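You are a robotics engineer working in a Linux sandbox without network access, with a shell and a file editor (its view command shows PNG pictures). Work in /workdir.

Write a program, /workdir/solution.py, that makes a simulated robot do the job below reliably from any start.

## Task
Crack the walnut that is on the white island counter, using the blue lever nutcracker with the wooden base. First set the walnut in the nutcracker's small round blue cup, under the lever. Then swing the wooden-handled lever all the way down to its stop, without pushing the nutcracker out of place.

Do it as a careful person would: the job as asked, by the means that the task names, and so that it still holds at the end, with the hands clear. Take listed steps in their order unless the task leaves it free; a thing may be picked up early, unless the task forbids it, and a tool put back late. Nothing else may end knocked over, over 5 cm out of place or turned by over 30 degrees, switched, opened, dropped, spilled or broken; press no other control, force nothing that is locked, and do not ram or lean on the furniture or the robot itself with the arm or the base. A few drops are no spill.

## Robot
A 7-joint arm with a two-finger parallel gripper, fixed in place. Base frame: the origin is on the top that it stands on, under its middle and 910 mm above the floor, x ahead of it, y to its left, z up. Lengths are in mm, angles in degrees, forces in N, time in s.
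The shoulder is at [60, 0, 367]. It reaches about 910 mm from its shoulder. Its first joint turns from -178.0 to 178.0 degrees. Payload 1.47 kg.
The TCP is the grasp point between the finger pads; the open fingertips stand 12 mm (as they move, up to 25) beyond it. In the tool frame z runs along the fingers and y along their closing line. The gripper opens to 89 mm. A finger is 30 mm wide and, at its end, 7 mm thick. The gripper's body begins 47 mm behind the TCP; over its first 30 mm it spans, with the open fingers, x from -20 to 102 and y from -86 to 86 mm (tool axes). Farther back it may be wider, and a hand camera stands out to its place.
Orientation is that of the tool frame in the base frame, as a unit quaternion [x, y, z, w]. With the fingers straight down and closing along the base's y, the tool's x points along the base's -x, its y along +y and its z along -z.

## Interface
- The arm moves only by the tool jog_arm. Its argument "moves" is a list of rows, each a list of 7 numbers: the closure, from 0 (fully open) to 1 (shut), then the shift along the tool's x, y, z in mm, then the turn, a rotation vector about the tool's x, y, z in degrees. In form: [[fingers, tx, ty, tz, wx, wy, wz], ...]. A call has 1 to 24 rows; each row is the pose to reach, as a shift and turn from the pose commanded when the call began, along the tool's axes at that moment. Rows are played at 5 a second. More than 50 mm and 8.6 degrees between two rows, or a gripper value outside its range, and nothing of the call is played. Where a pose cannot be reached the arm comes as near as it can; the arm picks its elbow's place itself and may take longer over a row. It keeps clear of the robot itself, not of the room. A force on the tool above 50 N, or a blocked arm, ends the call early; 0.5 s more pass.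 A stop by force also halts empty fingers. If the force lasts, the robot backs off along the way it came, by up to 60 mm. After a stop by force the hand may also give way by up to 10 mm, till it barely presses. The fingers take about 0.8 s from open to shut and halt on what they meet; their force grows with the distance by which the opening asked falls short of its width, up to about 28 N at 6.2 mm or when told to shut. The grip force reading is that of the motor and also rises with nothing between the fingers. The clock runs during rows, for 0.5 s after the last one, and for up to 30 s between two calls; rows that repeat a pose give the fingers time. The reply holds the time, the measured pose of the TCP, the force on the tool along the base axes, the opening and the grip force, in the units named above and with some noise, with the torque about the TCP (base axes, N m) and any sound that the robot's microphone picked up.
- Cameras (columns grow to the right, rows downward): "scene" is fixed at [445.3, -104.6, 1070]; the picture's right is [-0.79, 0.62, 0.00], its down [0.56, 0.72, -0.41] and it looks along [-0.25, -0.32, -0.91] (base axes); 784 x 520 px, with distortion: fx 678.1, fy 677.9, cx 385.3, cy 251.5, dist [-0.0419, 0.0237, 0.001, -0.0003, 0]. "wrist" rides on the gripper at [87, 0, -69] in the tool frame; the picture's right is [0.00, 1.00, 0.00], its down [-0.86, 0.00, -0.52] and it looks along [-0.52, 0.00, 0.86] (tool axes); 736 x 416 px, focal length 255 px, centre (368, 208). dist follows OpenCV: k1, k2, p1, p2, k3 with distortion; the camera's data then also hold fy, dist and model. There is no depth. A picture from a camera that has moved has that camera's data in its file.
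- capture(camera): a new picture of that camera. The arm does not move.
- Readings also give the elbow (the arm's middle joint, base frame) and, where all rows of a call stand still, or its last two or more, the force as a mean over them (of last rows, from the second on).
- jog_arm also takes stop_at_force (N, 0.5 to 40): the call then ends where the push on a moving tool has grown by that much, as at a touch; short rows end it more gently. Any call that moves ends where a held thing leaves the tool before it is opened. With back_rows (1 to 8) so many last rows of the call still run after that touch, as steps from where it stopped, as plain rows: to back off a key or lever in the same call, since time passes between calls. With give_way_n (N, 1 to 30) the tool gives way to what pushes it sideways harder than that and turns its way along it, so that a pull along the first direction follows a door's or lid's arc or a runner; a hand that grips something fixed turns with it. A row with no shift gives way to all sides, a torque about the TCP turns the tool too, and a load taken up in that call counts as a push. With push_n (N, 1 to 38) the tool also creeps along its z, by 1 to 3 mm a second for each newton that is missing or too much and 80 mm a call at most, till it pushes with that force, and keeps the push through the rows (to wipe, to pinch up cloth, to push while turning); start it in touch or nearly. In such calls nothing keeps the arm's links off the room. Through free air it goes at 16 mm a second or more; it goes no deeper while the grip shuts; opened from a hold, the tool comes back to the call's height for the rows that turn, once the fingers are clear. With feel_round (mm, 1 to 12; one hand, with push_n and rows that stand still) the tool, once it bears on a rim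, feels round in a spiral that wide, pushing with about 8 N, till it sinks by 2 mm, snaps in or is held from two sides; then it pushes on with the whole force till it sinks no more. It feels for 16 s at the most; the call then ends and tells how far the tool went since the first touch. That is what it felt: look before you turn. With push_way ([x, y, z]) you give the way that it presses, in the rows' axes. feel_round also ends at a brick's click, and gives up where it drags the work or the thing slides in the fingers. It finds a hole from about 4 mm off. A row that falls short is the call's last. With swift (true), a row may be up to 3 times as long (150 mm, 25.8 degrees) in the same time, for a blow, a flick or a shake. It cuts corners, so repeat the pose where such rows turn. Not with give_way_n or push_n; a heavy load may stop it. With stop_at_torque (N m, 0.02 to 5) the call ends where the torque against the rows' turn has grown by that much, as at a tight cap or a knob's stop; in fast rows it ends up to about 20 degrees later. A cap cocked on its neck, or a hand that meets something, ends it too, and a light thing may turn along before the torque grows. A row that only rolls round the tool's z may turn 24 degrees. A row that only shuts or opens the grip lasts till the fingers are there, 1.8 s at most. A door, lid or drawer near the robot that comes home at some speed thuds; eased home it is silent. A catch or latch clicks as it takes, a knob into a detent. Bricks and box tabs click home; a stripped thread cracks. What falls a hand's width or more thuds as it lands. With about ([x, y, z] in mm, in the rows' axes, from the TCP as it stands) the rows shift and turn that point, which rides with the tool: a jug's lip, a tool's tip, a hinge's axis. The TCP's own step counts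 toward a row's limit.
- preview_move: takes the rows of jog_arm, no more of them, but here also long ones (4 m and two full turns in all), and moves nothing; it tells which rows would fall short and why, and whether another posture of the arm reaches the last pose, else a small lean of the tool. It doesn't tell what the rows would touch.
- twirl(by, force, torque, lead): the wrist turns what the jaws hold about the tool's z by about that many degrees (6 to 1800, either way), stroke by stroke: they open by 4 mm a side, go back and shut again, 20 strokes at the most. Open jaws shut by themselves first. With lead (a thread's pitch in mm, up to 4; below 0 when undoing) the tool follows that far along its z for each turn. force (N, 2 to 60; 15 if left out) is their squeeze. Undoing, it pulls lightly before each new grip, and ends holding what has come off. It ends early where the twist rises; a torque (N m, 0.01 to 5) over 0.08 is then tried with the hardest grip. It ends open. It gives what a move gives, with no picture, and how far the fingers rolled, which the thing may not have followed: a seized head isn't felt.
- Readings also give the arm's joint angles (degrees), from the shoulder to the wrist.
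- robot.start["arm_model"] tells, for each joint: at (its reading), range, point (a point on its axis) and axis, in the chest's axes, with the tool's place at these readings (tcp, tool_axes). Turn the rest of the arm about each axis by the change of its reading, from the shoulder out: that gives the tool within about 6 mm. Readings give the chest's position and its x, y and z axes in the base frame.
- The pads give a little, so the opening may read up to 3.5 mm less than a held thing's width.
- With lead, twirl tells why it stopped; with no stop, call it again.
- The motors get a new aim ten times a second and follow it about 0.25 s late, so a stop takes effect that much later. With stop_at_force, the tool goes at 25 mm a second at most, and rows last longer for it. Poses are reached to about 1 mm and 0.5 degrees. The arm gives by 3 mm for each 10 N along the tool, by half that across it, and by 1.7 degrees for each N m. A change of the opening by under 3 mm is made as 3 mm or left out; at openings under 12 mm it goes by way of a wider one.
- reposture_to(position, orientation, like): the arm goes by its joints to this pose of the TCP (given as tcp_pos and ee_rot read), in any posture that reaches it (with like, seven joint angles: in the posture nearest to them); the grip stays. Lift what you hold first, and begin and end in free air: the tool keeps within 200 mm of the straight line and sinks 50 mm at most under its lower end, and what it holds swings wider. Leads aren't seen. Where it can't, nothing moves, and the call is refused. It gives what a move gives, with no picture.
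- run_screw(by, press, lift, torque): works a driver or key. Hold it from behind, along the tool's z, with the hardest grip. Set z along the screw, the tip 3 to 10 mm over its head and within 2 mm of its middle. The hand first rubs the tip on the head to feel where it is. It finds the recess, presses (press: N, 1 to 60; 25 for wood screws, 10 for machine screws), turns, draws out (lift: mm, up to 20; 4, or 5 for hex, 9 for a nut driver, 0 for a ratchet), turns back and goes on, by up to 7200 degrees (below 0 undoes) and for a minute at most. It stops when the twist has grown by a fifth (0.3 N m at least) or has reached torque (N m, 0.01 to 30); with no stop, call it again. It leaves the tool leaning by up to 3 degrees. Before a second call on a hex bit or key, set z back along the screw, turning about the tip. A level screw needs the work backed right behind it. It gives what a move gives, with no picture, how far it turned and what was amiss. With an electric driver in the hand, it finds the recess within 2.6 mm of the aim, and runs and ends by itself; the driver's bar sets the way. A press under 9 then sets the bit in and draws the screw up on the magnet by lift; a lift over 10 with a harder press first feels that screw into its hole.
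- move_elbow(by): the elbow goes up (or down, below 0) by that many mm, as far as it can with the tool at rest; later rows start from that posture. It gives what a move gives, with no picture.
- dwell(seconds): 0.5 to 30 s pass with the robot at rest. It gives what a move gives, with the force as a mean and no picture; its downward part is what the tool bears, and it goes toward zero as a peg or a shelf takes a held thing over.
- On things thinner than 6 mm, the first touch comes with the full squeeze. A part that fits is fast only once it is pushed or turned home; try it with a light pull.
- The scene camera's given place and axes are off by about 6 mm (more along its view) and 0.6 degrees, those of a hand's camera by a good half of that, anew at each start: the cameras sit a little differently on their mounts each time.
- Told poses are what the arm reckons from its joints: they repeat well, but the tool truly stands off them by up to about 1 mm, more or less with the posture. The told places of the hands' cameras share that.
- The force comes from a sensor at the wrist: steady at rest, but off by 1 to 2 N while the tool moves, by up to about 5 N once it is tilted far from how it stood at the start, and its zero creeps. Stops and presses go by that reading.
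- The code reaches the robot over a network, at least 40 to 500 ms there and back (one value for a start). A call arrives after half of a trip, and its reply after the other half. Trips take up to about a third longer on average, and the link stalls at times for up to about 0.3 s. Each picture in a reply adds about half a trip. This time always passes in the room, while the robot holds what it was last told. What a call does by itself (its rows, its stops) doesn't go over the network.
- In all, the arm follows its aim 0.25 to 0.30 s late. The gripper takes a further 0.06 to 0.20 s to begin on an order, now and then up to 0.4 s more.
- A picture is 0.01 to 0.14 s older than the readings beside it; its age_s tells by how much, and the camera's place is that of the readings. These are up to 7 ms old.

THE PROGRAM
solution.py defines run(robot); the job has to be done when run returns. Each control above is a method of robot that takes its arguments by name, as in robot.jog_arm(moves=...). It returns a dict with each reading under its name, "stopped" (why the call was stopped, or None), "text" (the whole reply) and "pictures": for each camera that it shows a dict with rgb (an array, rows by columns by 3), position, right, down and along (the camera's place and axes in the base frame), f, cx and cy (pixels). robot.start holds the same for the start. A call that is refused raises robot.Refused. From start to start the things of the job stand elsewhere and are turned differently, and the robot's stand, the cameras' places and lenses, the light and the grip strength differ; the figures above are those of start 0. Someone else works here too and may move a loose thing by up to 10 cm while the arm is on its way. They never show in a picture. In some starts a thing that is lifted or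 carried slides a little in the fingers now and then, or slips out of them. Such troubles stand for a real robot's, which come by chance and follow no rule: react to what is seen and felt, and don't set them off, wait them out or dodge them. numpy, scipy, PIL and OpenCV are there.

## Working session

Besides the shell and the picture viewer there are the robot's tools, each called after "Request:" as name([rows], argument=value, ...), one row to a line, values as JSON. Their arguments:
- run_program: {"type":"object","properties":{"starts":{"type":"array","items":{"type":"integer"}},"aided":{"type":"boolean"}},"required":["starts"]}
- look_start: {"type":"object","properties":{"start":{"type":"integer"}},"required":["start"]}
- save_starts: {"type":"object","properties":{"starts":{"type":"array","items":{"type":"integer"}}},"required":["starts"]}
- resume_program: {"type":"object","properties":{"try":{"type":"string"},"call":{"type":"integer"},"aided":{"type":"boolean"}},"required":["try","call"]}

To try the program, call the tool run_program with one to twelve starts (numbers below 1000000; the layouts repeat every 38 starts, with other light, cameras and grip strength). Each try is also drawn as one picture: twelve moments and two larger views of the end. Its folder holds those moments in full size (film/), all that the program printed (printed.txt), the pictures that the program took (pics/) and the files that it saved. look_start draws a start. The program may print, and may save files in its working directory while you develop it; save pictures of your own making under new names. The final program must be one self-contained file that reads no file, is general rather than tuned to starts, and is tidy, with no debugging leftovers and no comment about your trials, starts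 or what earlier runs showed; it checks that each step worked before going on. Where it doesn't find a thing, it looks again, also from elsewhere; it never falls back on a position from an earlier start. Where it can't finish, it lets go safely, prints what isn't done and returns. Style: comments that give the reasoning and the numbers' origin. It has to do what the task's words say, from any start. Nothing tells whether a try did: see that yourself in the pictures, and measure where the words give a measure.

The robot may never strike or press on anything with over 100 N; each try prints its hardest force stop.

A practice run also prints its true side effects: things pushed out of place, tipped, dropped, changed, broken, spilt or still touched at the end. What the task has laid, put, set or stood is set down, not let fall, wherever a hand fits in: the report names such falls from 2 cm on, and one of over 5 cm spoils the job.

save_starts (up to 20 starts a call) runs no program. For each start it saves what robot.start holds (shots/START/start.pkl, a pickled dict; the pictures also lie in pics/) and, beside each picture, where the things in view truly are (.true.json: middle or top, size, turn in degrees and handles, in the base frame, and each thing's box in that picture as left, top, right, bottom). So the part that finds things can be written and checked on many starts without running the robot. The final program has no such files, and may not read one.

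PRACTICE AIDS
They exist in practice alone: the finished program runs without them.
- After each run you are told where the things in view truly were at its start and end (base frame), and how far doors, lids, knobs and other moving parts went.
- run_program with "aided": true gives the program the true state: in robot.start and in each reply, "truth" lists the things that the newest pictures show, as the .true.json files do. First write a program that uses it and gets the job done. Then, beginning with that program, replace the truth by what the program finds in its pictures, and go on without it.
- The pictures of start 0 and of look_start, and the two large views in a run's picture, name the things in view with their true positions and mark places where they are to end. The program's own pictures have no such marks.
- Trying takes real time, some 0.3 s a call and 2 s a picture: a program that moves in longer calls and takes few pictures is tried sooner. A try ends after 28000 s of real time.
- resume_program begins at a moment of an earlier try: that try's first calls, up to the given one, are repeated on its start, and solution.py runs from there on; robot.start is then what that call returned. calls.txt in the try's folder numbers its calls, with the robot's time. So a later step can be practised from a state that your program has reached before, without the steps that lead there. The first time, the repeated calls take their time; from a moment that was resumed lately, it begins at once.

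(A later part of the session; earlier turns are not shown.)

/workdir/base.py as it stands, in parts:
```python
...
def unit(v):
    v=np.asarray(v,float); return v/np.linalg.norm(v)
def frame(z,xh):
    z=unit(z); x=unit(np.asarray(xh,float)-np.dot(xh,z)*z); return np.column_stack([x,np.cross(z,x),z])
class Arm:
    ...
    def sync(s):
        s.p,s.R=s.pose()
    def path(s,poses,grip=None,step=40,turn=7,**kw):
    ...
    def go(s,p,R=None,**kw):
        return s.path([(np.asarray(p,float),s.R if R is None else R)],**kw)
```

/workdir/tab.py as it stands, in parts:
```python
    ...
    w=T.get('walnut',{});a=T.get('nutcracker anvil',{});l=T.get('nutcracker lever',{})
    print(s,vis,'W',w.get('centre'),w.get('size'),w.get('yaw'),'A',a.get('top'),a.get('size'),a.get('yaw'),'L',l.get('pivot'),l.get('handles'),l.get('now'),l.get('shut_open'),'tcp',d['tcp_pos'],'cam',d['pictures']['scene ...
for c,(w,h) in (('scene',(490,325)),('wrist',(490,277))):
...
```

View /workdir/pics/ex_0.jpg

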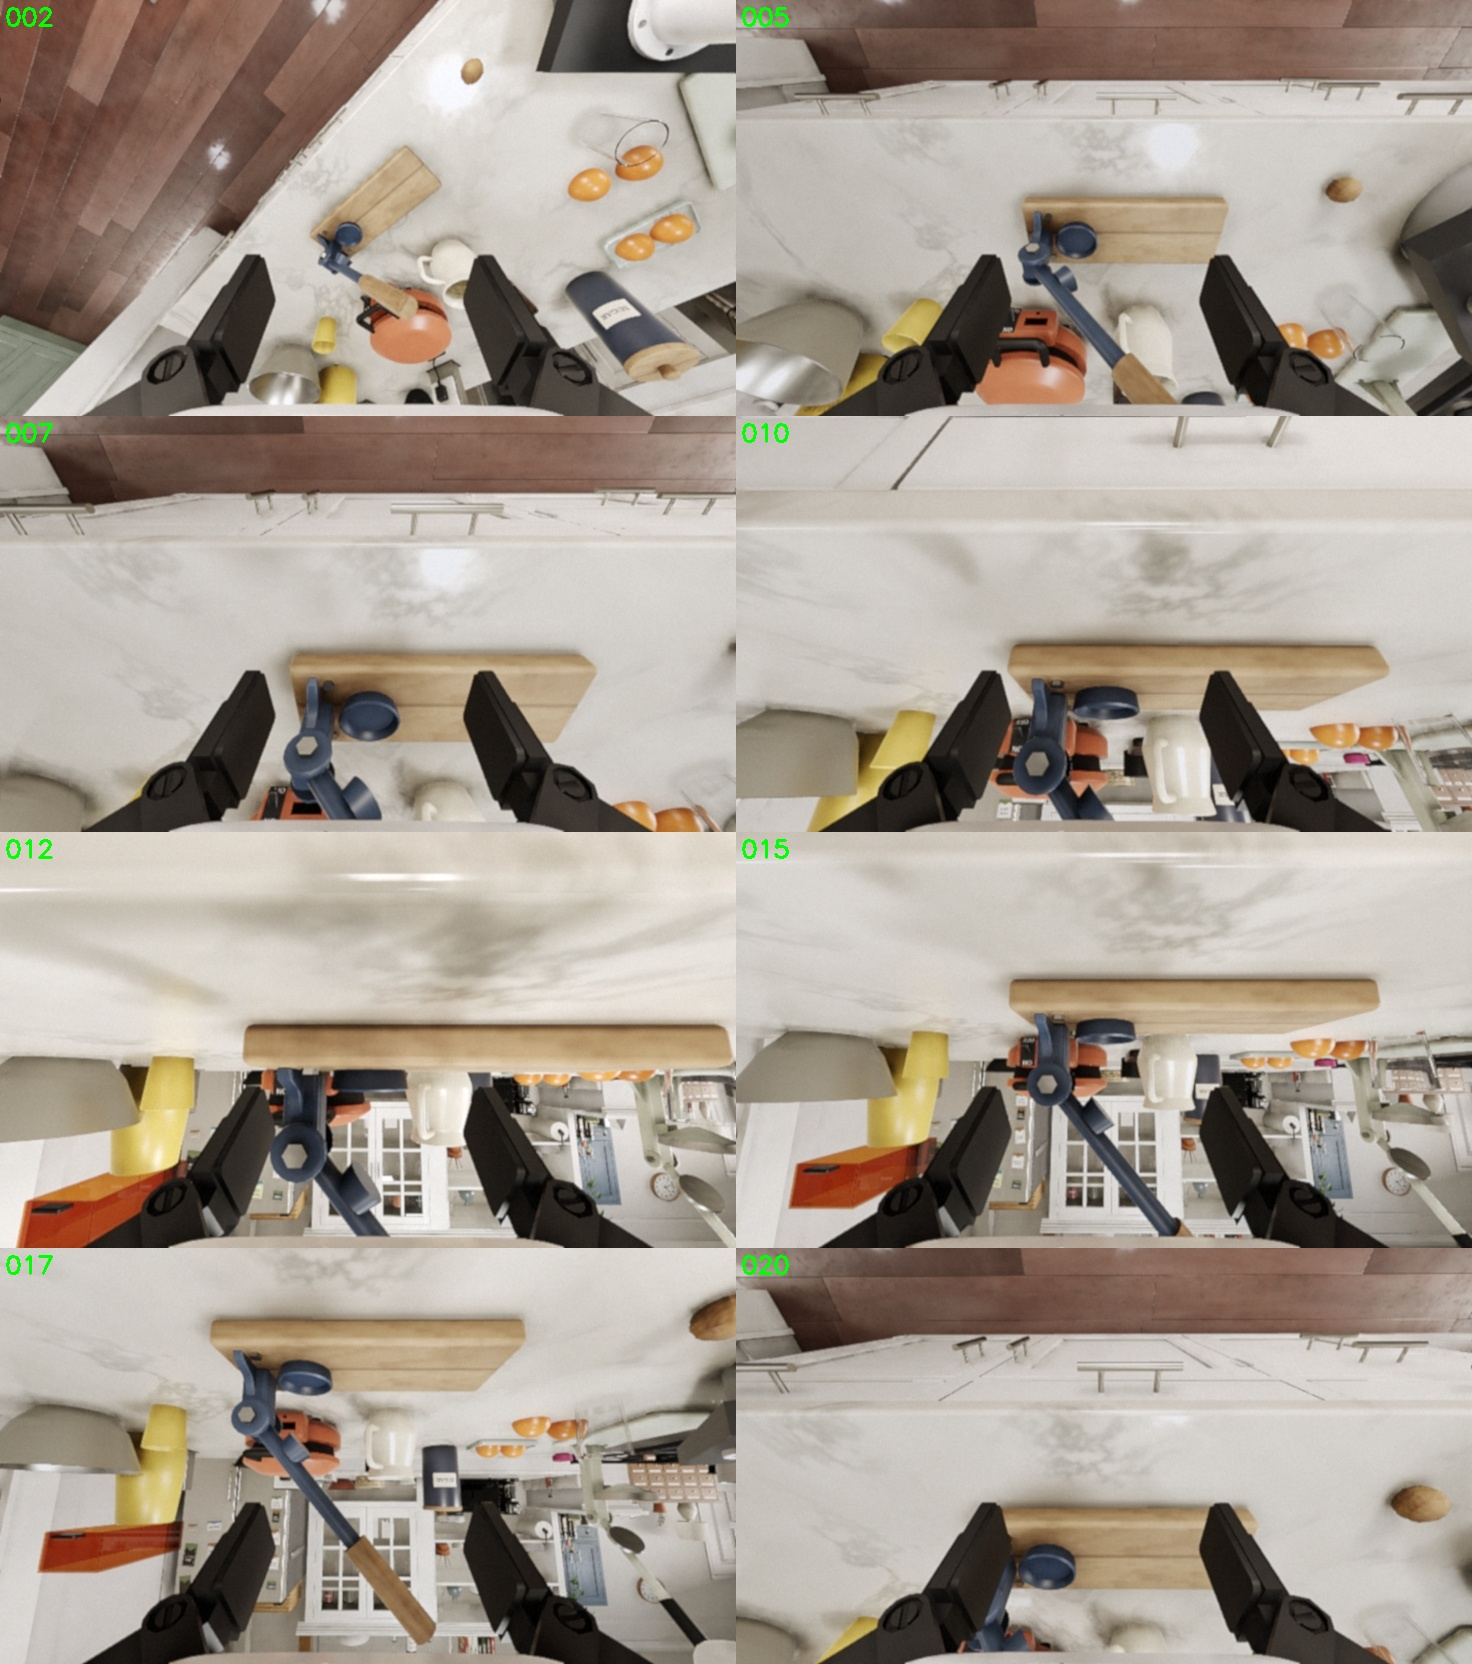

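View /workdir/pics/ex_8.jpg

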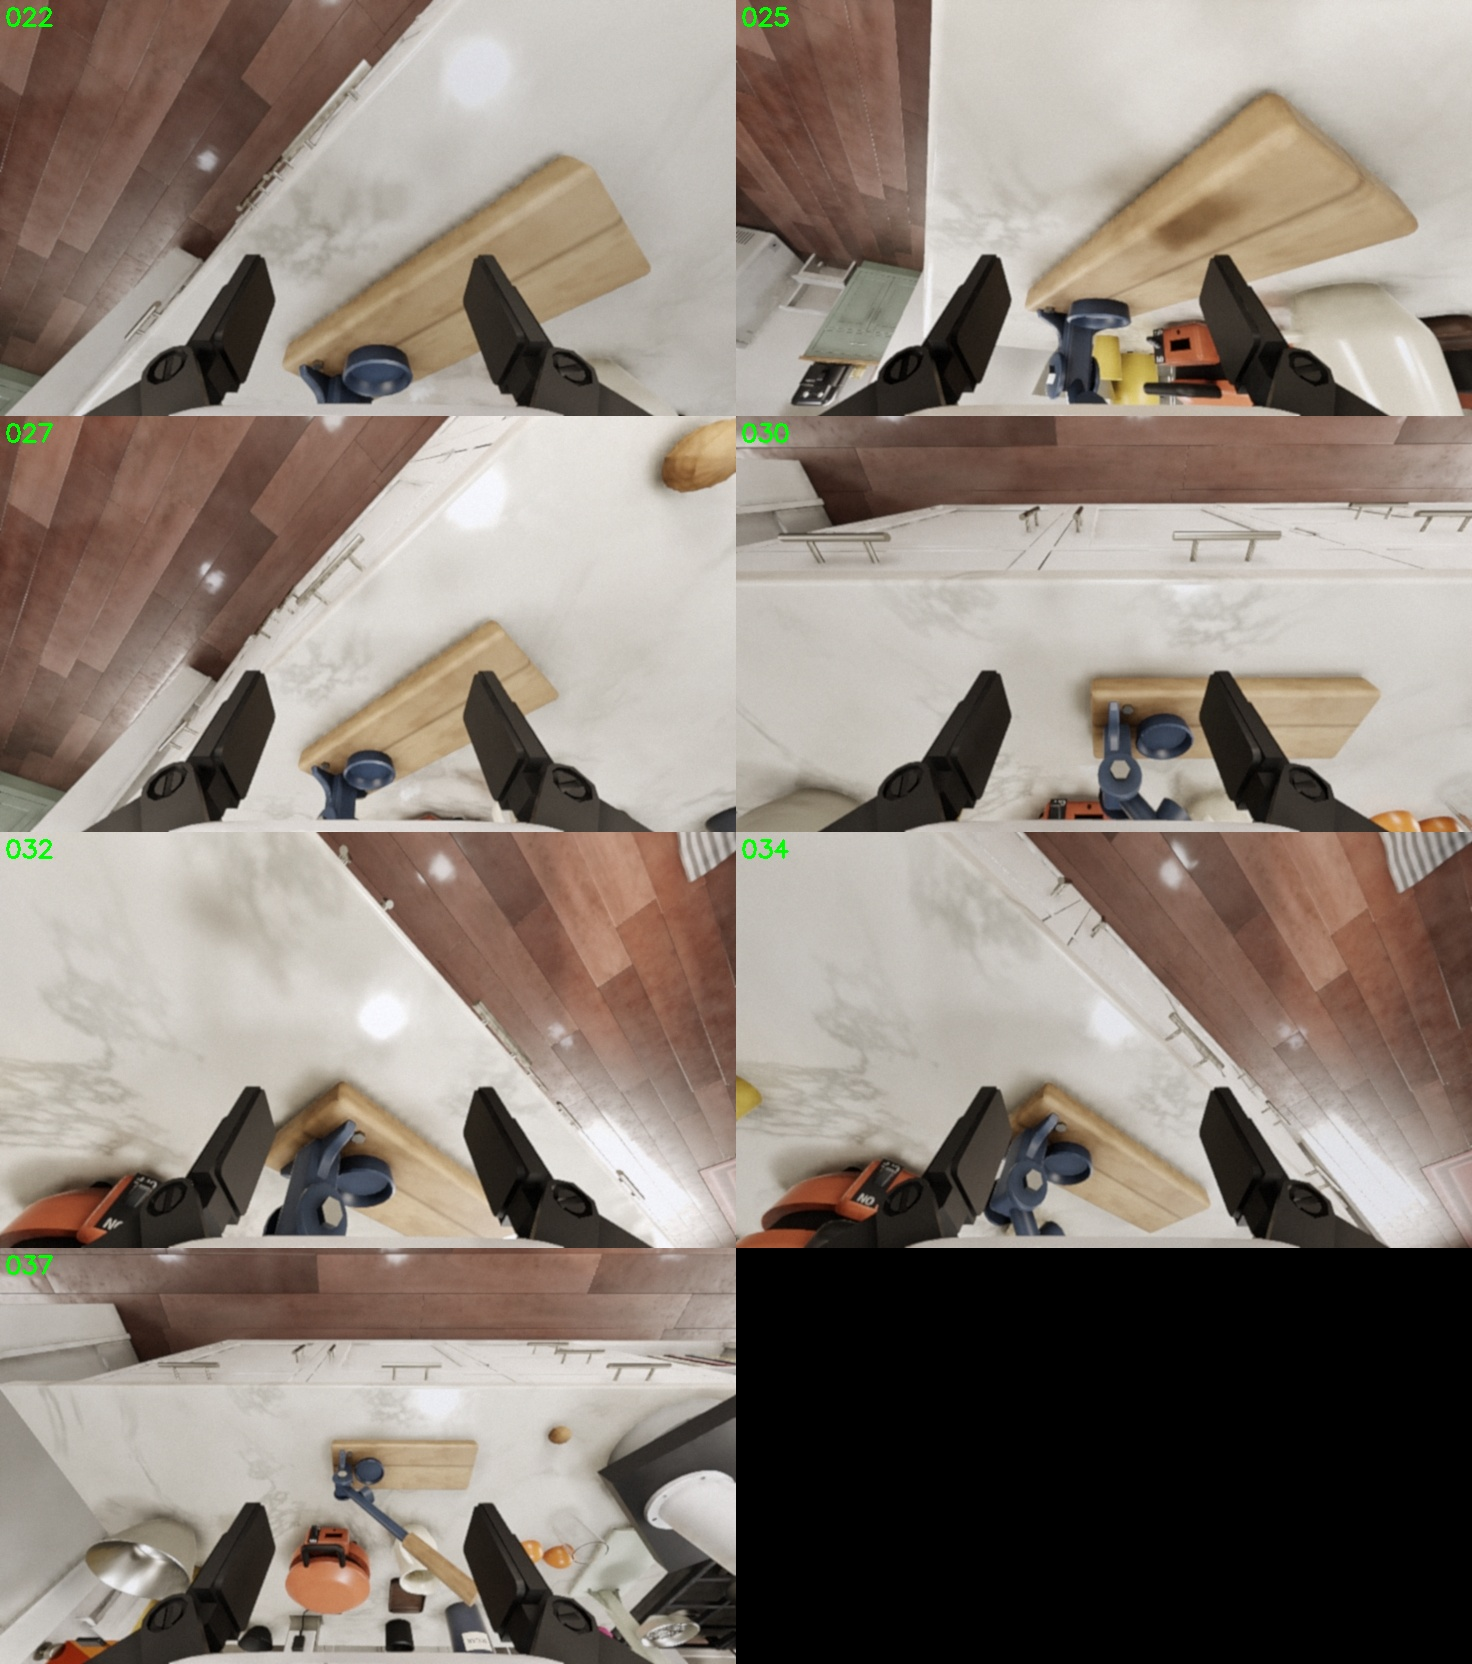

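View /workdir/runs/004_start0/film.png

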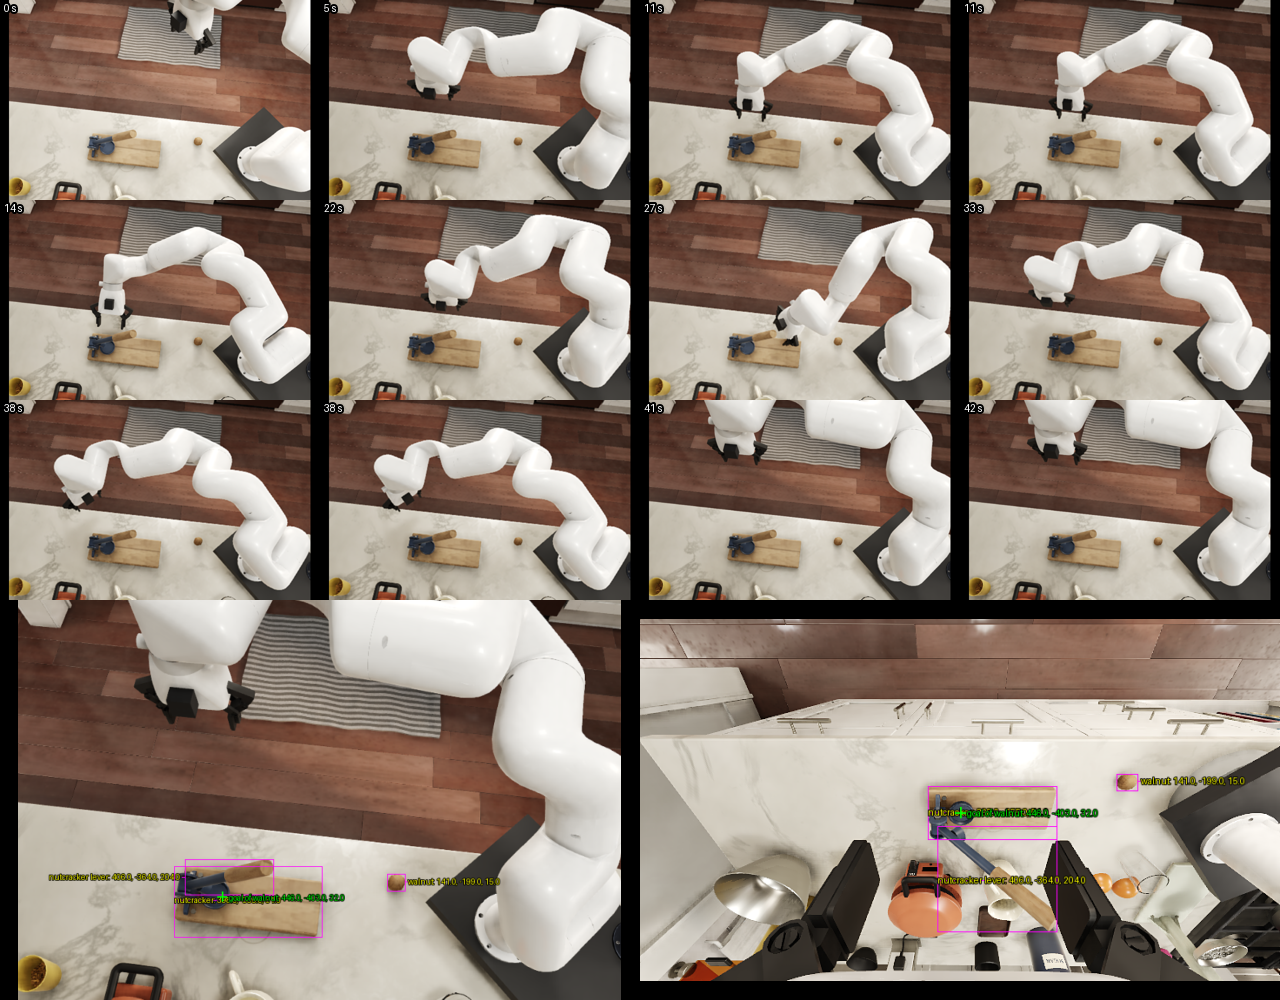

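```bash
cd /workdir; cat > util.py <<'E'
import json,cv2,numpy as np,pickle,glob
UP=np.array([0,0,1.])
def load(f):
    p=json.load(open(f.replace('.png','.json')))
    for k in ('position','right','down','along','dist'):
        if k in p: p[k]=np.array(p[k],float)
    p['rgb']=cv2.imread(f)[:,:,::-1].copy(); return p
def proj(p,X):
    X=np.asarray(X,float); d=X-p['position']
    z=d@p['along']; x=d@p['right']/z; y=d@p['down']/z
    if 'dist' in p:
        k1,k2,p1,p2,k3=p['dist']; r=x*x+y*y; g=1+k1*r+k2*r*r+k3*r**3
        x,y=x*g+2*p1*x*y+p2*(r+2*x*x),y*g+p1*(r+2*y*y)+2*p2*x*y
    return np.stack([p['f']*x+p['cx'],p.get('fy',p['f'])*y+p['cy']],-1)
def rect(p,o,a,b,ar,br,s=4,grid=10):
    A=np.arange(ar[0],ar[1],1/s);B=np.arange(br[1],br[0],-1/s)
    X=o+A[None,:,None]*a+B[:,None,None]*b
    uv=proj(p,X).astype(np.float32)
    im=cv2.remap(p['rgb'],uv[...,0],uv[...,1],cv2.INTER_CUBIC)[:,:,::-1]
    im=((im/255.)**0.7*255).astype(np.uint8).copy()
    ov=im.copy()
    for x in range(int(np.ceil(ar[0]/grid))*grid,ar[1],grid):
        c=int((x-ar[0])*s); cv2.line(ov,(c,0),(c,im.shape[0]),(0,0,255) if x%(5*grid)==0 else (0,200,0),1)
        if x%(2*grid)==0: cv2.putText(im,str(x),(c+2,12),0,0.4,(0,0,200),1);cv2.putText(ov,str(x),(c+2,12),0,0.4,(0,0,200),1)
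    for y in range(int(np.ceil(br[0]/grid))*grid,br[1],grid):
        c=int((br[1]-y)*s); cv2.line(ov,(0,c),(im.shape[1],c),(0,0,255) if y%(5*grid)==0 else (0,200,0),1)
        if y%(2*grid)==0: cv2.putText(im,str(y),(2,c-2),0,0.4,(0,0,200),1);cv2.putText(ov,str(y),(2,c-2),0,0.4,(0,0,200),1)
    return cv2.addWeighted(im,0.65,ov,0.35,0)
E
python3 - <<'E'
from util import *
o=np.array([445.7,-402.8,0]);u=np.array([-1,1,0])/2**.5;v=np.cross(UP,u)
D='runs/004_start0/pics/%s_wrist.png'
a=rect(load(D%'017'),o,u,UP,(-100,240),(-20,320),s=3)
b=rect(load(D%'012'),o,u,UP,(-90,50),(0,170),s=6)
cv2.imwrite('pics/r1.png',np.hstack([a,b]))
for n in '017','012','015': print(load(D%n)['position'],(load(D%n)['position']-o)@u,(load(D%n)['position']-o)@v)
E
```

```text
[ 211.8 -536.7  156.6] 70.71067811865471 260.0738741204122
[ 304.3 -542.8   31.6] 0.9899494936611959 198.97984822589441
[ 275.7 -571.2   76.6] 1.1313708498984527 239.2849347535277
```

View /workdir/pics/r1.png

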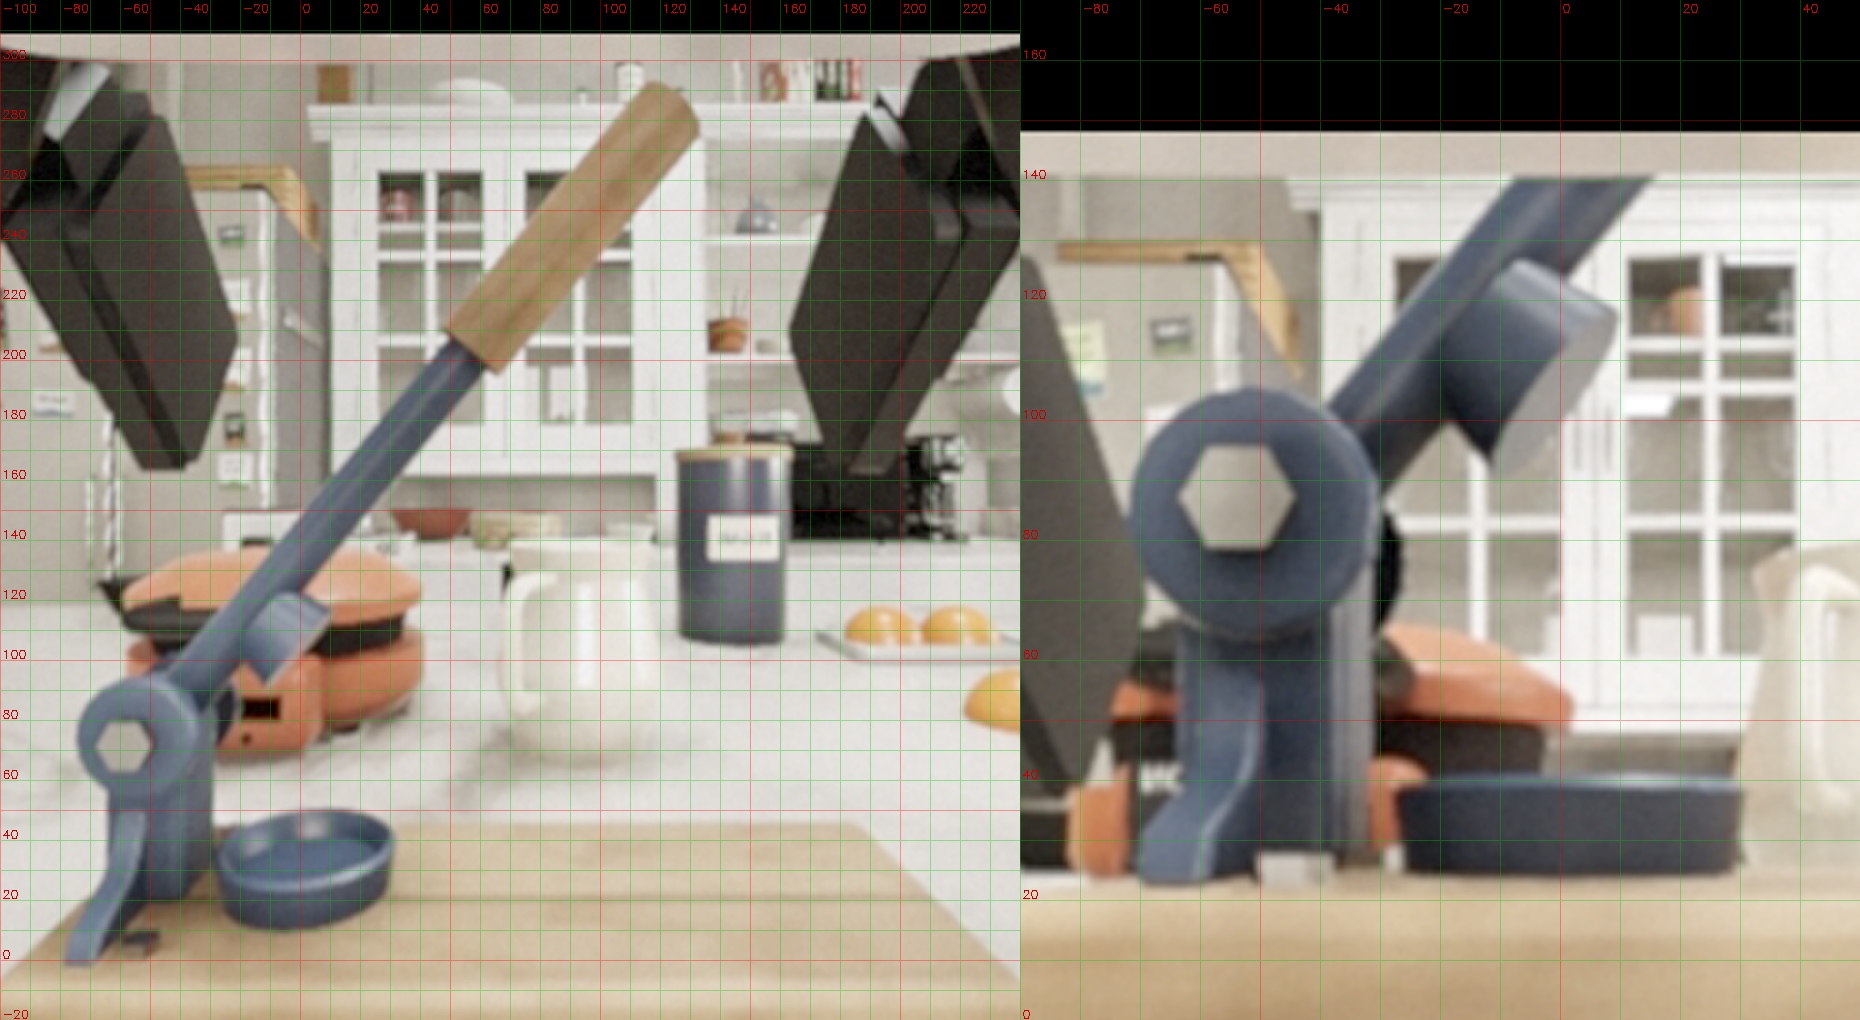

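```bash
cd /workdir; cat base.py > solution.py; cat >> solution.py <<'E'
def run(robot):
    a=Arm(robot)
    c=robot.start['pictures']['scene']
    P=c['position']+c['along']*470
    n=-c['along']
    z=unit(np.cross(n,[0.6,0.8,0])); 
    if z[0]<0: z=-z
    print(P,z)
    P=P+z*80
    a.go([250,-330,560])
    x=np.cross(n,z)
    R=frame(z,x)
    def rp(p,R):
        try:
            a.last=robot.reposture_to(position=p.tolist(),orientation=Rot.from_matrix(R).as_quat().tolist()); a.sync(); print(a.last['text'])
        except robot.Refused as e: print('refused',e)
    rp(P,R)
    robot.capture(camera='scene')
    a.path([(a.p,a.R)]*5,grip=0.6); robot.capture(camera='scene');robot.capture(camera='wrist')
    rp(P,frame(z,-n)); robot.capture(camera='scene')
    for g in (0,0.3,0.45,1):
        a.path([(a.p,a.R)]*5,grip=g); robot.capture(camera='scene');robot.capture(camera='wrist')
    a.path([(a.p,a.R)]*5,grip=0.6)
    rp(P,frame(z,n)); robot.capture(camera='scene')
    print(robot.preview_move(moves=[[0,0,0,900,0,0,0]])['text'])
E
```

```text
(no output)
```

Request:
run_program(starts=[0], aided=true)

```text
start 0: the program ran to its end; ended at 36 s after 24 calls; force stops 0; side effects: nutcracker lever was not taken as far as it goes; picture: runs/005_start0/film.png
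truly, at the start (base frame, mm): walnut middle [141.0, -199.0, 15.0], turned -3.0 degrees; nutcracker anvil top [446.0, -403.0, 32.0], turned -135.0 degrees; nutcracker lever middle [406.0, -364.0, 204.0], turned to -0.0 degrees (shut 0.0, open 55.0)
truly, at the end (base frame, mm): walnut middle [141.0, -199.0, 15.0], turned -3.0 degrees; nutcracker anvil top [446.0, -403.0, 32.0], turned -135.0 degrees; nutcracker lever middle [406.0, -364.0, 204.0], turned to -0.0 degrees (shut 0.0, open 55.0)
truly, parts that move: nutcracker lever turns from 0 (shut) to 55 (open) degrees: -0 at the start, -0 to -0 on the way, -0 at the end
[ 327.236 -254.812  640.608] [ 0.79995944 -0.59996958 -0.01006954]
at [ 250.4 -329.6  560.3] err [0.4 0.4 0.3] [-0.11  0.11 -0.11] [-81.3, -14.1, 17.0, 92.0, 4.0, 101.4, 116.0] [0.3, 0.3, 0.0] 88.8 1.8 []
clock: 6.2
tcp_pos: [390.9, -303.1, 639.6]
ee_rot: [0.554, 0.443, 0.178, 0.682]
ft_force: [-1.9, -1.9, -1.4]
torque: [-0.13, -0.16, 0.39]
gripper_width: 88.8
grip_force: 0.0
joint angles: [-26.8, -38.7, -12.3, 125.9, 173.5, -2.6, 64.8]
elbow: [-72.9, 55.1, 628.1]
chest position: [0.0, 0.1, 367.1]
chest axes: [[1.0, 0.0, 0.0], [0.0, 1.0, 0.0], [0.0, 0.0, 1.0]]
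at [ 391.3 -302.8  639.9] err [0.4 0.3 0.3] [-0.05  0.06 -0.08] [-27.0, -38.7, -12.2, 125.9, 173.5, -2.6, 64.9] [-1.8, -1.4, -1.5] 35.6 9.4 []
clock: 12.6
tcp_pos: [391.6, -302.5, 639.8]
ee_rot: [0.079, 0.707, -0.358, 0.605]
ft_force: [-2.2, -1.3, -1.4]
torque: [-0.13, -0.18, 0.36]
gripper_width: 35.6
grip_force: 0.1
joint angles: [-42.8, -39.4, 5.7, 131.3, 133.9, 2.0, 25.6]
elbow: [-43.0, 102.9, 627.1]
chest position: [0.0, 0.1, 367.1]
chest axes: [[1.0, 0.0, 0.0], [0.0, 1.0, 0.0], [0.0, 0.0, 1.0]]
at [ 391.5 -302.7  639.5] err [-0.1 -0.2 -0.3] [ 0.29 -0.18  0.02] [-42.9, -39.4, 5.7, 131.3, 134.1, 2.1, 25.6] [-2.2, -1.4, -1.6] 88.8 15.7 []
at [ 391.5 -302.7  639.5] err [-0.1 -0.2 -0.3] [ 0.29 -0.18  0.02] [-42.9, -39.4, 5.7, 131.3, 134.1, 2.1, 25.6] [-2.1, -1.6, -1.6] 62.0 19.2 []
at [ 391.5 -302.7  639.5] err [-0.1 -0.2 -0.3] [ 0.17 -0.24 -0.06] [-42.9, -39.4, 5.7, 131.3, 134.1, 2.1, 25.6] [-2.1, -1.5, -1.5] 48.8 22.9 []
at [ 391.5 -302.7  639.4] err [-0.1 -0.2 -0.4] [ 0.29 -0.18  0.02] [-42.9, -39.4, 5.7, 131.3, 134.1, 2.1, 25.6] [-2.3, -1.5, -1.6] 0.0 26.6 []
at [ 391.5 -302.7  639.4] err [-0.1 -0.2 -0.4] [ 0.29 -0.18  0.02] [-42.9, -39.4, 5.7, 131.3, 134.1, 2.1, 25.6] [-2.2, -1.6, -1.5] 36.0 30.1 []
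clock: 34.5
tcp_pos: [391.2, -302.8, 639.4]
ee_rot: [0.706, -0.08, 0.606, 0.358]
ft_force: [-2.1, -1.6, -1.3]
torque: [-0.12, -0.16, 0.39]
gripper_width: 36.0
grip_force: 0.1
joint angles: [-52.0, -41.0, 12.5, 134.0, 125.1, 6.7, -141.2]
elbow: [-26.0, 127.9, 621.9]
chest position: [0.0, 0.1, 367.1]
chest axes: [[1.0, 0.0, 0.0], [0.0, 1.0, 0.0], [0.0, 0.0, 1.0]]
would fall short: row 1 (row 1: joint 1 at its end (1 is at the shoulder); short by 553.0 mm and 0.0 degrees; no clear posture reaches the last pose from here)
```

```bash
cd /workdir; cat runs/005_start0/calls.txt | head -30; ls runs/005_start0/pics | grep png; python3 - <<'E'
from util import *
from scipy.spatial.transform import Rotation as Rot
fs=sorted(glob.glob('runs/005_start0/pics/*scene.png'))[1:]
P=np.array([391.3,-302.8,639.6])
R1=Rot.from_quat([0.554, 0.443, 0.178, 0.682]).as_matrix();R2=Rot.from_quat([0.079, 0.707, -0.358, 0.605]).as_matrix();R3=Rot.from_quat([0.706, -0.08, 0.606, 0.358]).as_matrix()
s=2.8
a=rect(load(fs[1]),P,R1[:,2],R1[:,0],(-290,40),(-110,130),s=s)
b=rect(load(fs[2]),P,R2[:,2],R2[:,1],(-290,40),(-120,120),s=s)
c=rect(load(fs[3]),P,R2[:,2],R2[:,1],(-290,40),(-120,120),s=s)
d=rect(load(fs[6]),P,R2[:,2],R2[:,1],(-290,40),(-120,120),s=s)
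cv2.imwrite('pics/r1.png',np.vstack([np.hstack([a,b]),np.hstack([c,d])]))
E
```

```text
1 1.8 s jog_arm
2 6.2 s reposture_to
3 6.7 s capture
4 9.4 s jog_arm
5 9.9 s capture
6 10.6 s capture
7 12.6 s reposture_to
8 13.0 s capture
9 15.7 s jog_arm
10 16.1 s capture
11 16.7 s capture
12 19.2 s jog_arm
13 19.7 s capture
14 20.3 s capture
15 22.9 s jog_arm
16 23.3 s capture
17 23.9 s capture
18 26.6 s jog_arm
19 27.0 s capture
20 27.6 s capture
21 30.1 s jog_arm
22 34.5 s reposture_to
23 34.9 s capture
24 35.5 s preview_move
000_scene.png
000_wrist.png
004_scene.png
006_scene.png
007_wrist.png
009_scene.png
011_scene.png
012_wrist.png
014_scene.png
015_wrist.png
017_scene.png
018_wrist.png
020_scene.png
021_wrist.png
025_scene.png
```

View /workdir/pics/r1.png

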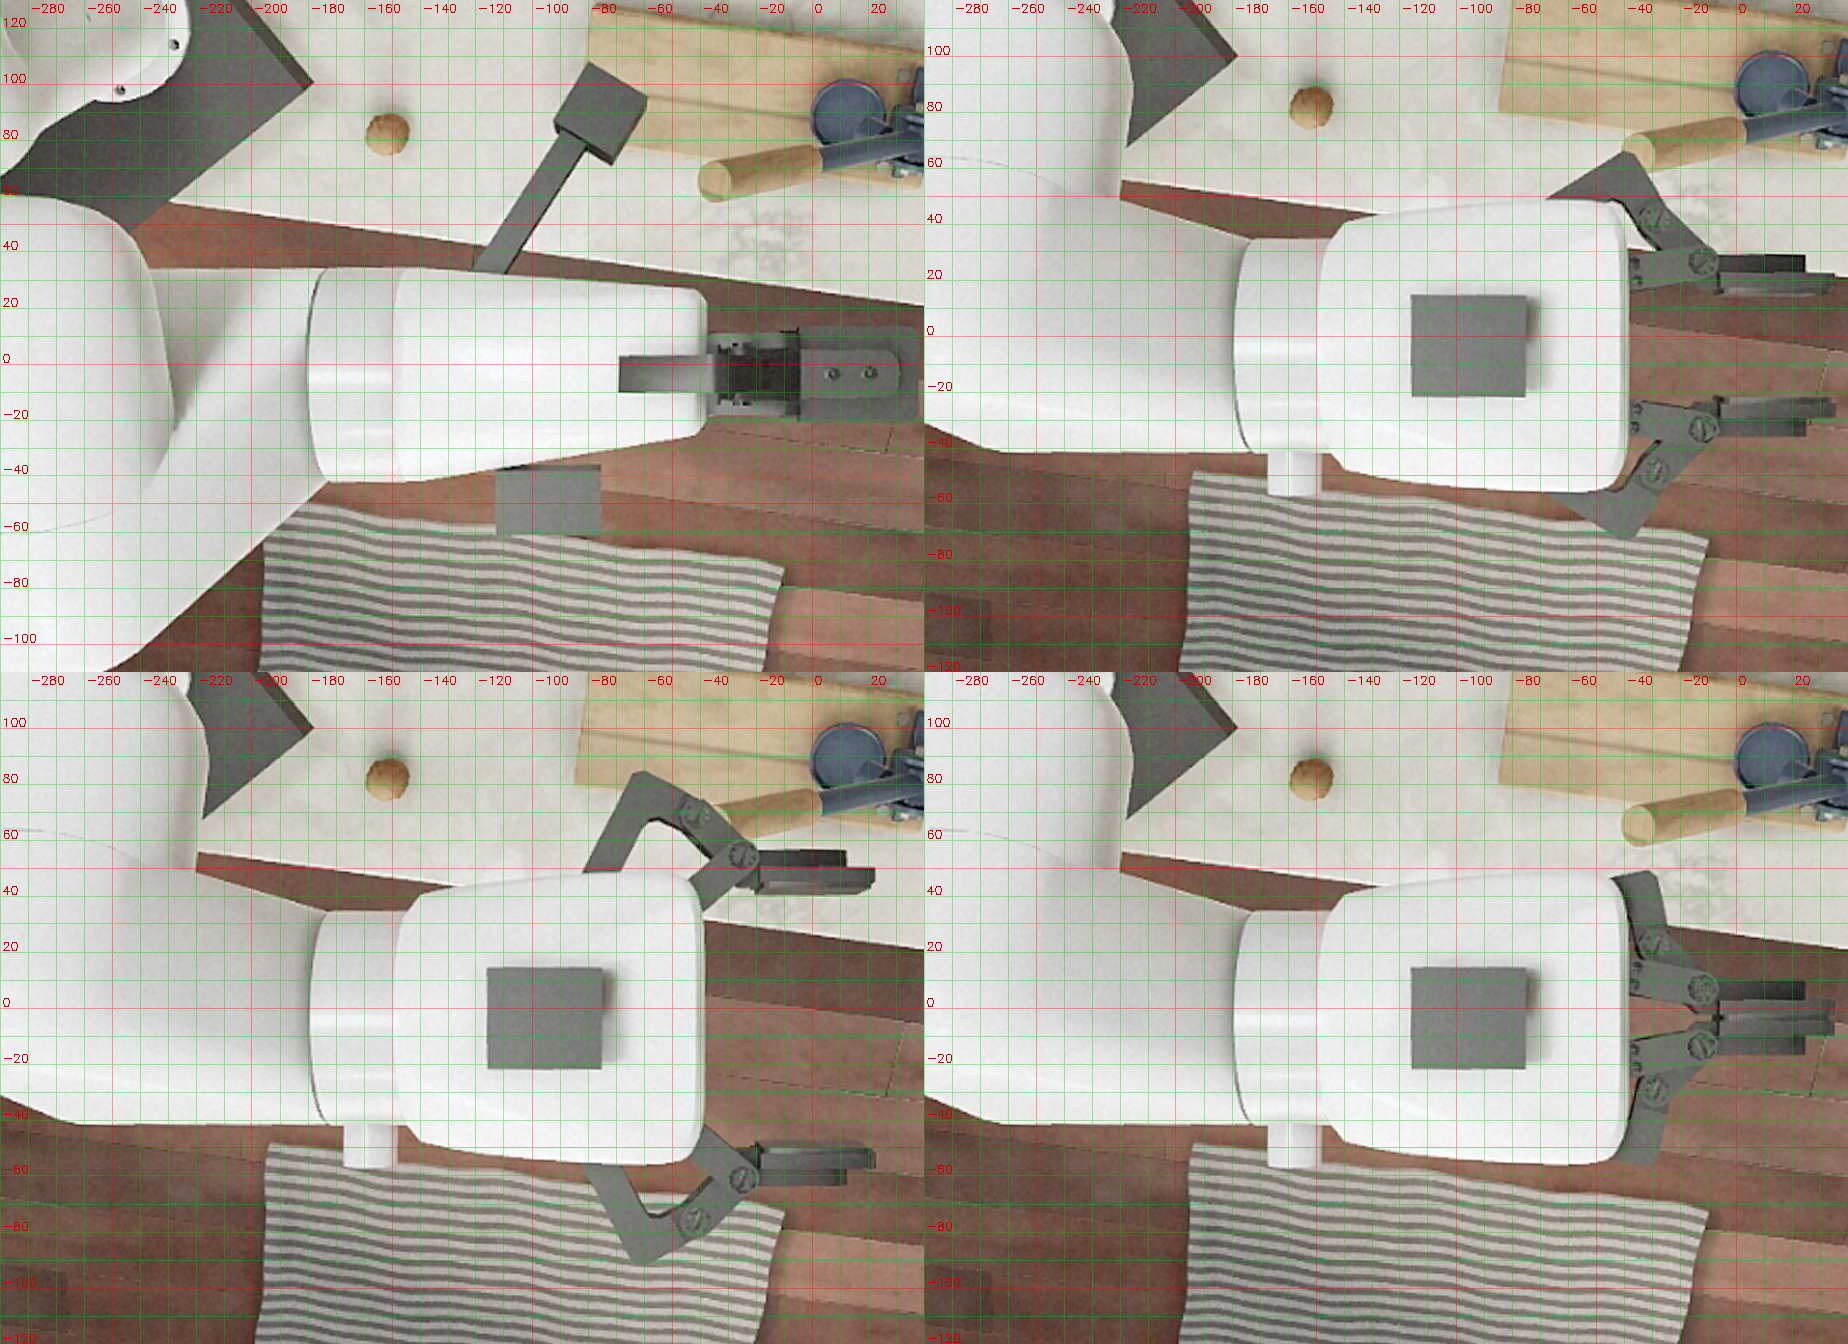

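```bash
cd /workdir; python3 - <<'E'
from util import *
ims=[]
for s in (16,21,35,9,18,4):
    p=load(f'shots/{s}/pics/000_scene.png')
    ims.append(rect(p,np.array([0,0,100.]),np.array([1.,0,0]),np.array([0,1.,0]),(-240,260),(-220,200),s=1.3,grid=20))
cv2.imwrite('pics/r1.png',np.vstack([np.hstack(ims[:3]),np.hstack(ims[3:])]))
E
cat base.py > solution.py; cat >> solution.py <<'E'
def run(robot):
    a=Arm(robot)
    T={t['name']:t for t in robot.start['truth']}
    w=np.array(T['walnut']['centre'])
    print(w)
    a.go([300,-200,300],frame(-UP,[0,-1,0]))
    a.go([300,-200,250],frame(-UP,[1,-1,0]))
    for flip in (1,-1):
      for az in (-90,-60,-40,-20,0):
        for tilt in (0,15,25,35,45):
            h=np.array([np.cos(np.radians(az)),np.sin(np.radians(az)),0]);t=np.radians(tilt)
            z=-(h*np.sin(t)+UP*np.cos(t)); R=frame(z,h*flip)
            g=w-z*16
            rows=[[0.3,*(a.R.T@(q-a.p)).tolist(),*Rot.from_matrix(a.R.T@R).as_rotvec(degrees=True).tolist()] for q in (g-z*80+h*60,g-z*60,g)]
            r=robot.preview_move(moves=rows)
            print(flip,az,tilt,r['text'])
    print({k:v for k,v in r.items()})
E
```

```text
(no output)
```

View /workdir/pics/r1.png

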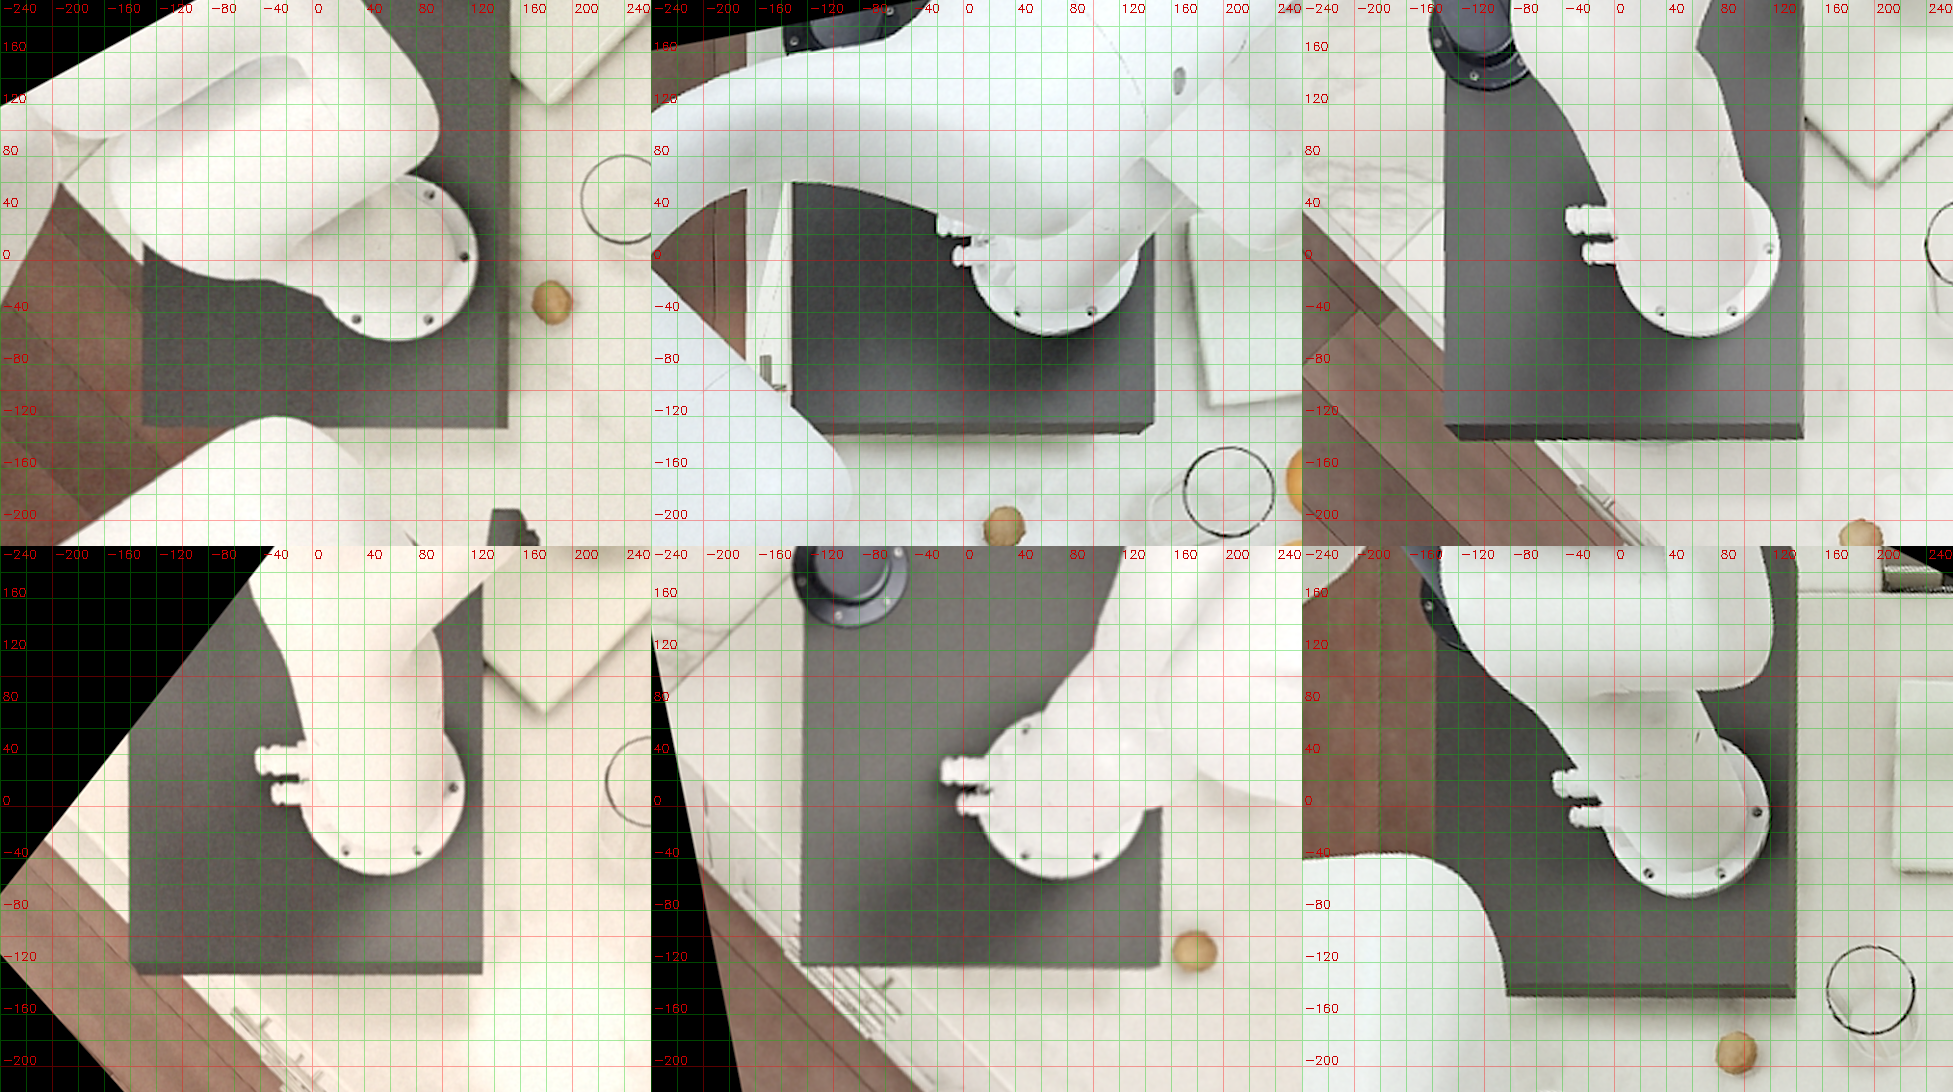

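Request:
run_program(starts=[16], aided=true)

```text
start 16: the program ran to its end; ended at 10 s after 52 calls; force stops 0; side effects: nutcracker lever was not taken as far as it goes; picture: runs/006_start16/film.png
truly, at the start (base frame, mm): walnut middle [160.0, -21.0, 15.0], turned -79.0 degrees; nutcracker anvil top [446.0, -403.0, 32.0], turned -135.0 degrees; nutcracker lever middle [406.0, -364.0, 204.0], turned to -0.0 degrees (shut 0.0, open 55.0)
truly, at the end (base frame, mm): walnut middle [160.0, -21.0, 15.0], turned -79.0 degrees; nutcracker anvil top [446.0, -403.0, 32.0], turned -135.0 degrees; nutcracker lever middle [406.0, -364.0, 204.0], turned to -0.0 degrees (shut 0.0, open 55.0); batter jug middle [518.0, -188.0, 63.0], turned -105.0 degrees; nutcracker middle [398.0, -355.0, 51.0], turned -135.0 degrees; small tumbler middle [233.0, 50.0, 45.0], turned -45.0 degrees; orange half middle [343.0, 81.0, 18.0], turned -45.0 degrees; orange half middle [297.0, 156.0, 18.0], turned -45.0 degrees
truly, parts that move: nutcracker lever turns from 0 (shut) to 55 (open) degrees: -0 at the start, -0 to -0 on the way, -0 at the end; napkin drawer slides from 0 (shut) to 316 (open) mm: 0 at the start, 0 to 0 on the way, 0 at the end
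does with the tool turned by [-5.0, 13.0, 6.0] degrees about the base axes)
-1 -20 45 every row is in reach
-1 0 0 would fall short: row 1, 2, 3 (row 1: the arm would meet the robot's body; short by 49.0 mm and 27.0 degrees; no clear posture reaches the last pose from here)
-1 0 15 would fall short: row 2, 3 (row 2: the arm would meet the robot's body; short by 44.0 mm and 0.0 degrees; no clear posture reaches the last pose from here; it does with the tool turned by [0.0, 30.0, 0.0] degrees about the base axes)
-1 0 25 would fall short: row 3 (row 3: the arm would meet the robot's body; short by 61.0 mm and 0.0 degrees; no clear posture reaches the last pose from here; it does with the tool turned by [-19.0, 21.0, 9.0] degrees about the base axes)
-1 0 35 would fall short: row 3 (row 3: the arm would meet the robot's body; short by 21.0 mm and 0.0 degrees; no clear posture reaches the last pose from here; it does with the tool turned by [-9.0, 11.0, 6.0] degrees about the base axes)
-1 0 45 every row is in reach
{'stopped': None, 'text': 'every row is in reach', 'every row is in reach': '', 'truth': [{'name': 'walnut', 'centre': [160.0, -21.0, 15.0], 'size': [38.0, 33.0, 30.0], 'yaw': -79.0, 'tilt': 0, 'foot_top_z': [0.0, 30.0]}, {'name': 'nutcracker anvil', 'top': [446.0, -403.0, 32.0], 'size': [46.0, 46.0], 'yaw': -135.0}, {'name': 'nutcracker lever', 'centre': [406.0, -364.0, 204.0], 'handles': [[382.0, -339.0, 247.0]], 'moves': 'turns', 'axis': [-0.71, -0.71, 0.0], 'pivot': [480.0, -437.0, 82.0], 'now': -0.0, 'shut_open': [0.0, 55.0]}, {'name': 'batter jug', 'centre': [518.0, -188.0, 63.0], 'size': [143.0, 99.0, 126.0], 'yaw': -105.0, 'tilt': 0, 'foot_top_z': [0.0, 126.0], 'handles': [[502.0, -251.0, 75.0]]}, {'name': 'nutcracker', 'centre': [398.0, -355.0, 51.0], 'size':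 [110.0, 285.0, 101.0], 'yaw': -135.0, 'tilt': 0, 'foot_top_z': [0.0, 101.0]}, {'name': 'small tumbler', 'centre': [233.0, 50.0, 45.0], 'size': [72.0, 72.0, 90.0], 'yaw': -45.0, 'tilt': 0, 'foot_top_z': [0.0, 90.0]}, {'name': 'orange half', 'centre': [343.0, 81.0, 18.0], 'size': [72.0, 72.0, 36.0], 'yaw': -45.0, 'tilt': 0, 'foot_top_z': [0.0, 36.0]}, {'name': 'napkin drawer', 'centre': [401.0, -320.0, -145.0], 'handles': [[263.0, -459.0, -126.0]], 'moves': 'slides', 'axis': [-0.71, -0.71, 0.0], 'now': 0.0, 'shut_open': [0.0, 316.0]}, {'name': 'orange half', 'centre': [297.0, 156.0, 18.0], 'size': [72.0, 72.0, 36.0], 'yaw': -45.0, 'tilt': 0, 'foot_top_z': [0.0, 36.0]}], 'pictures': {}}
```

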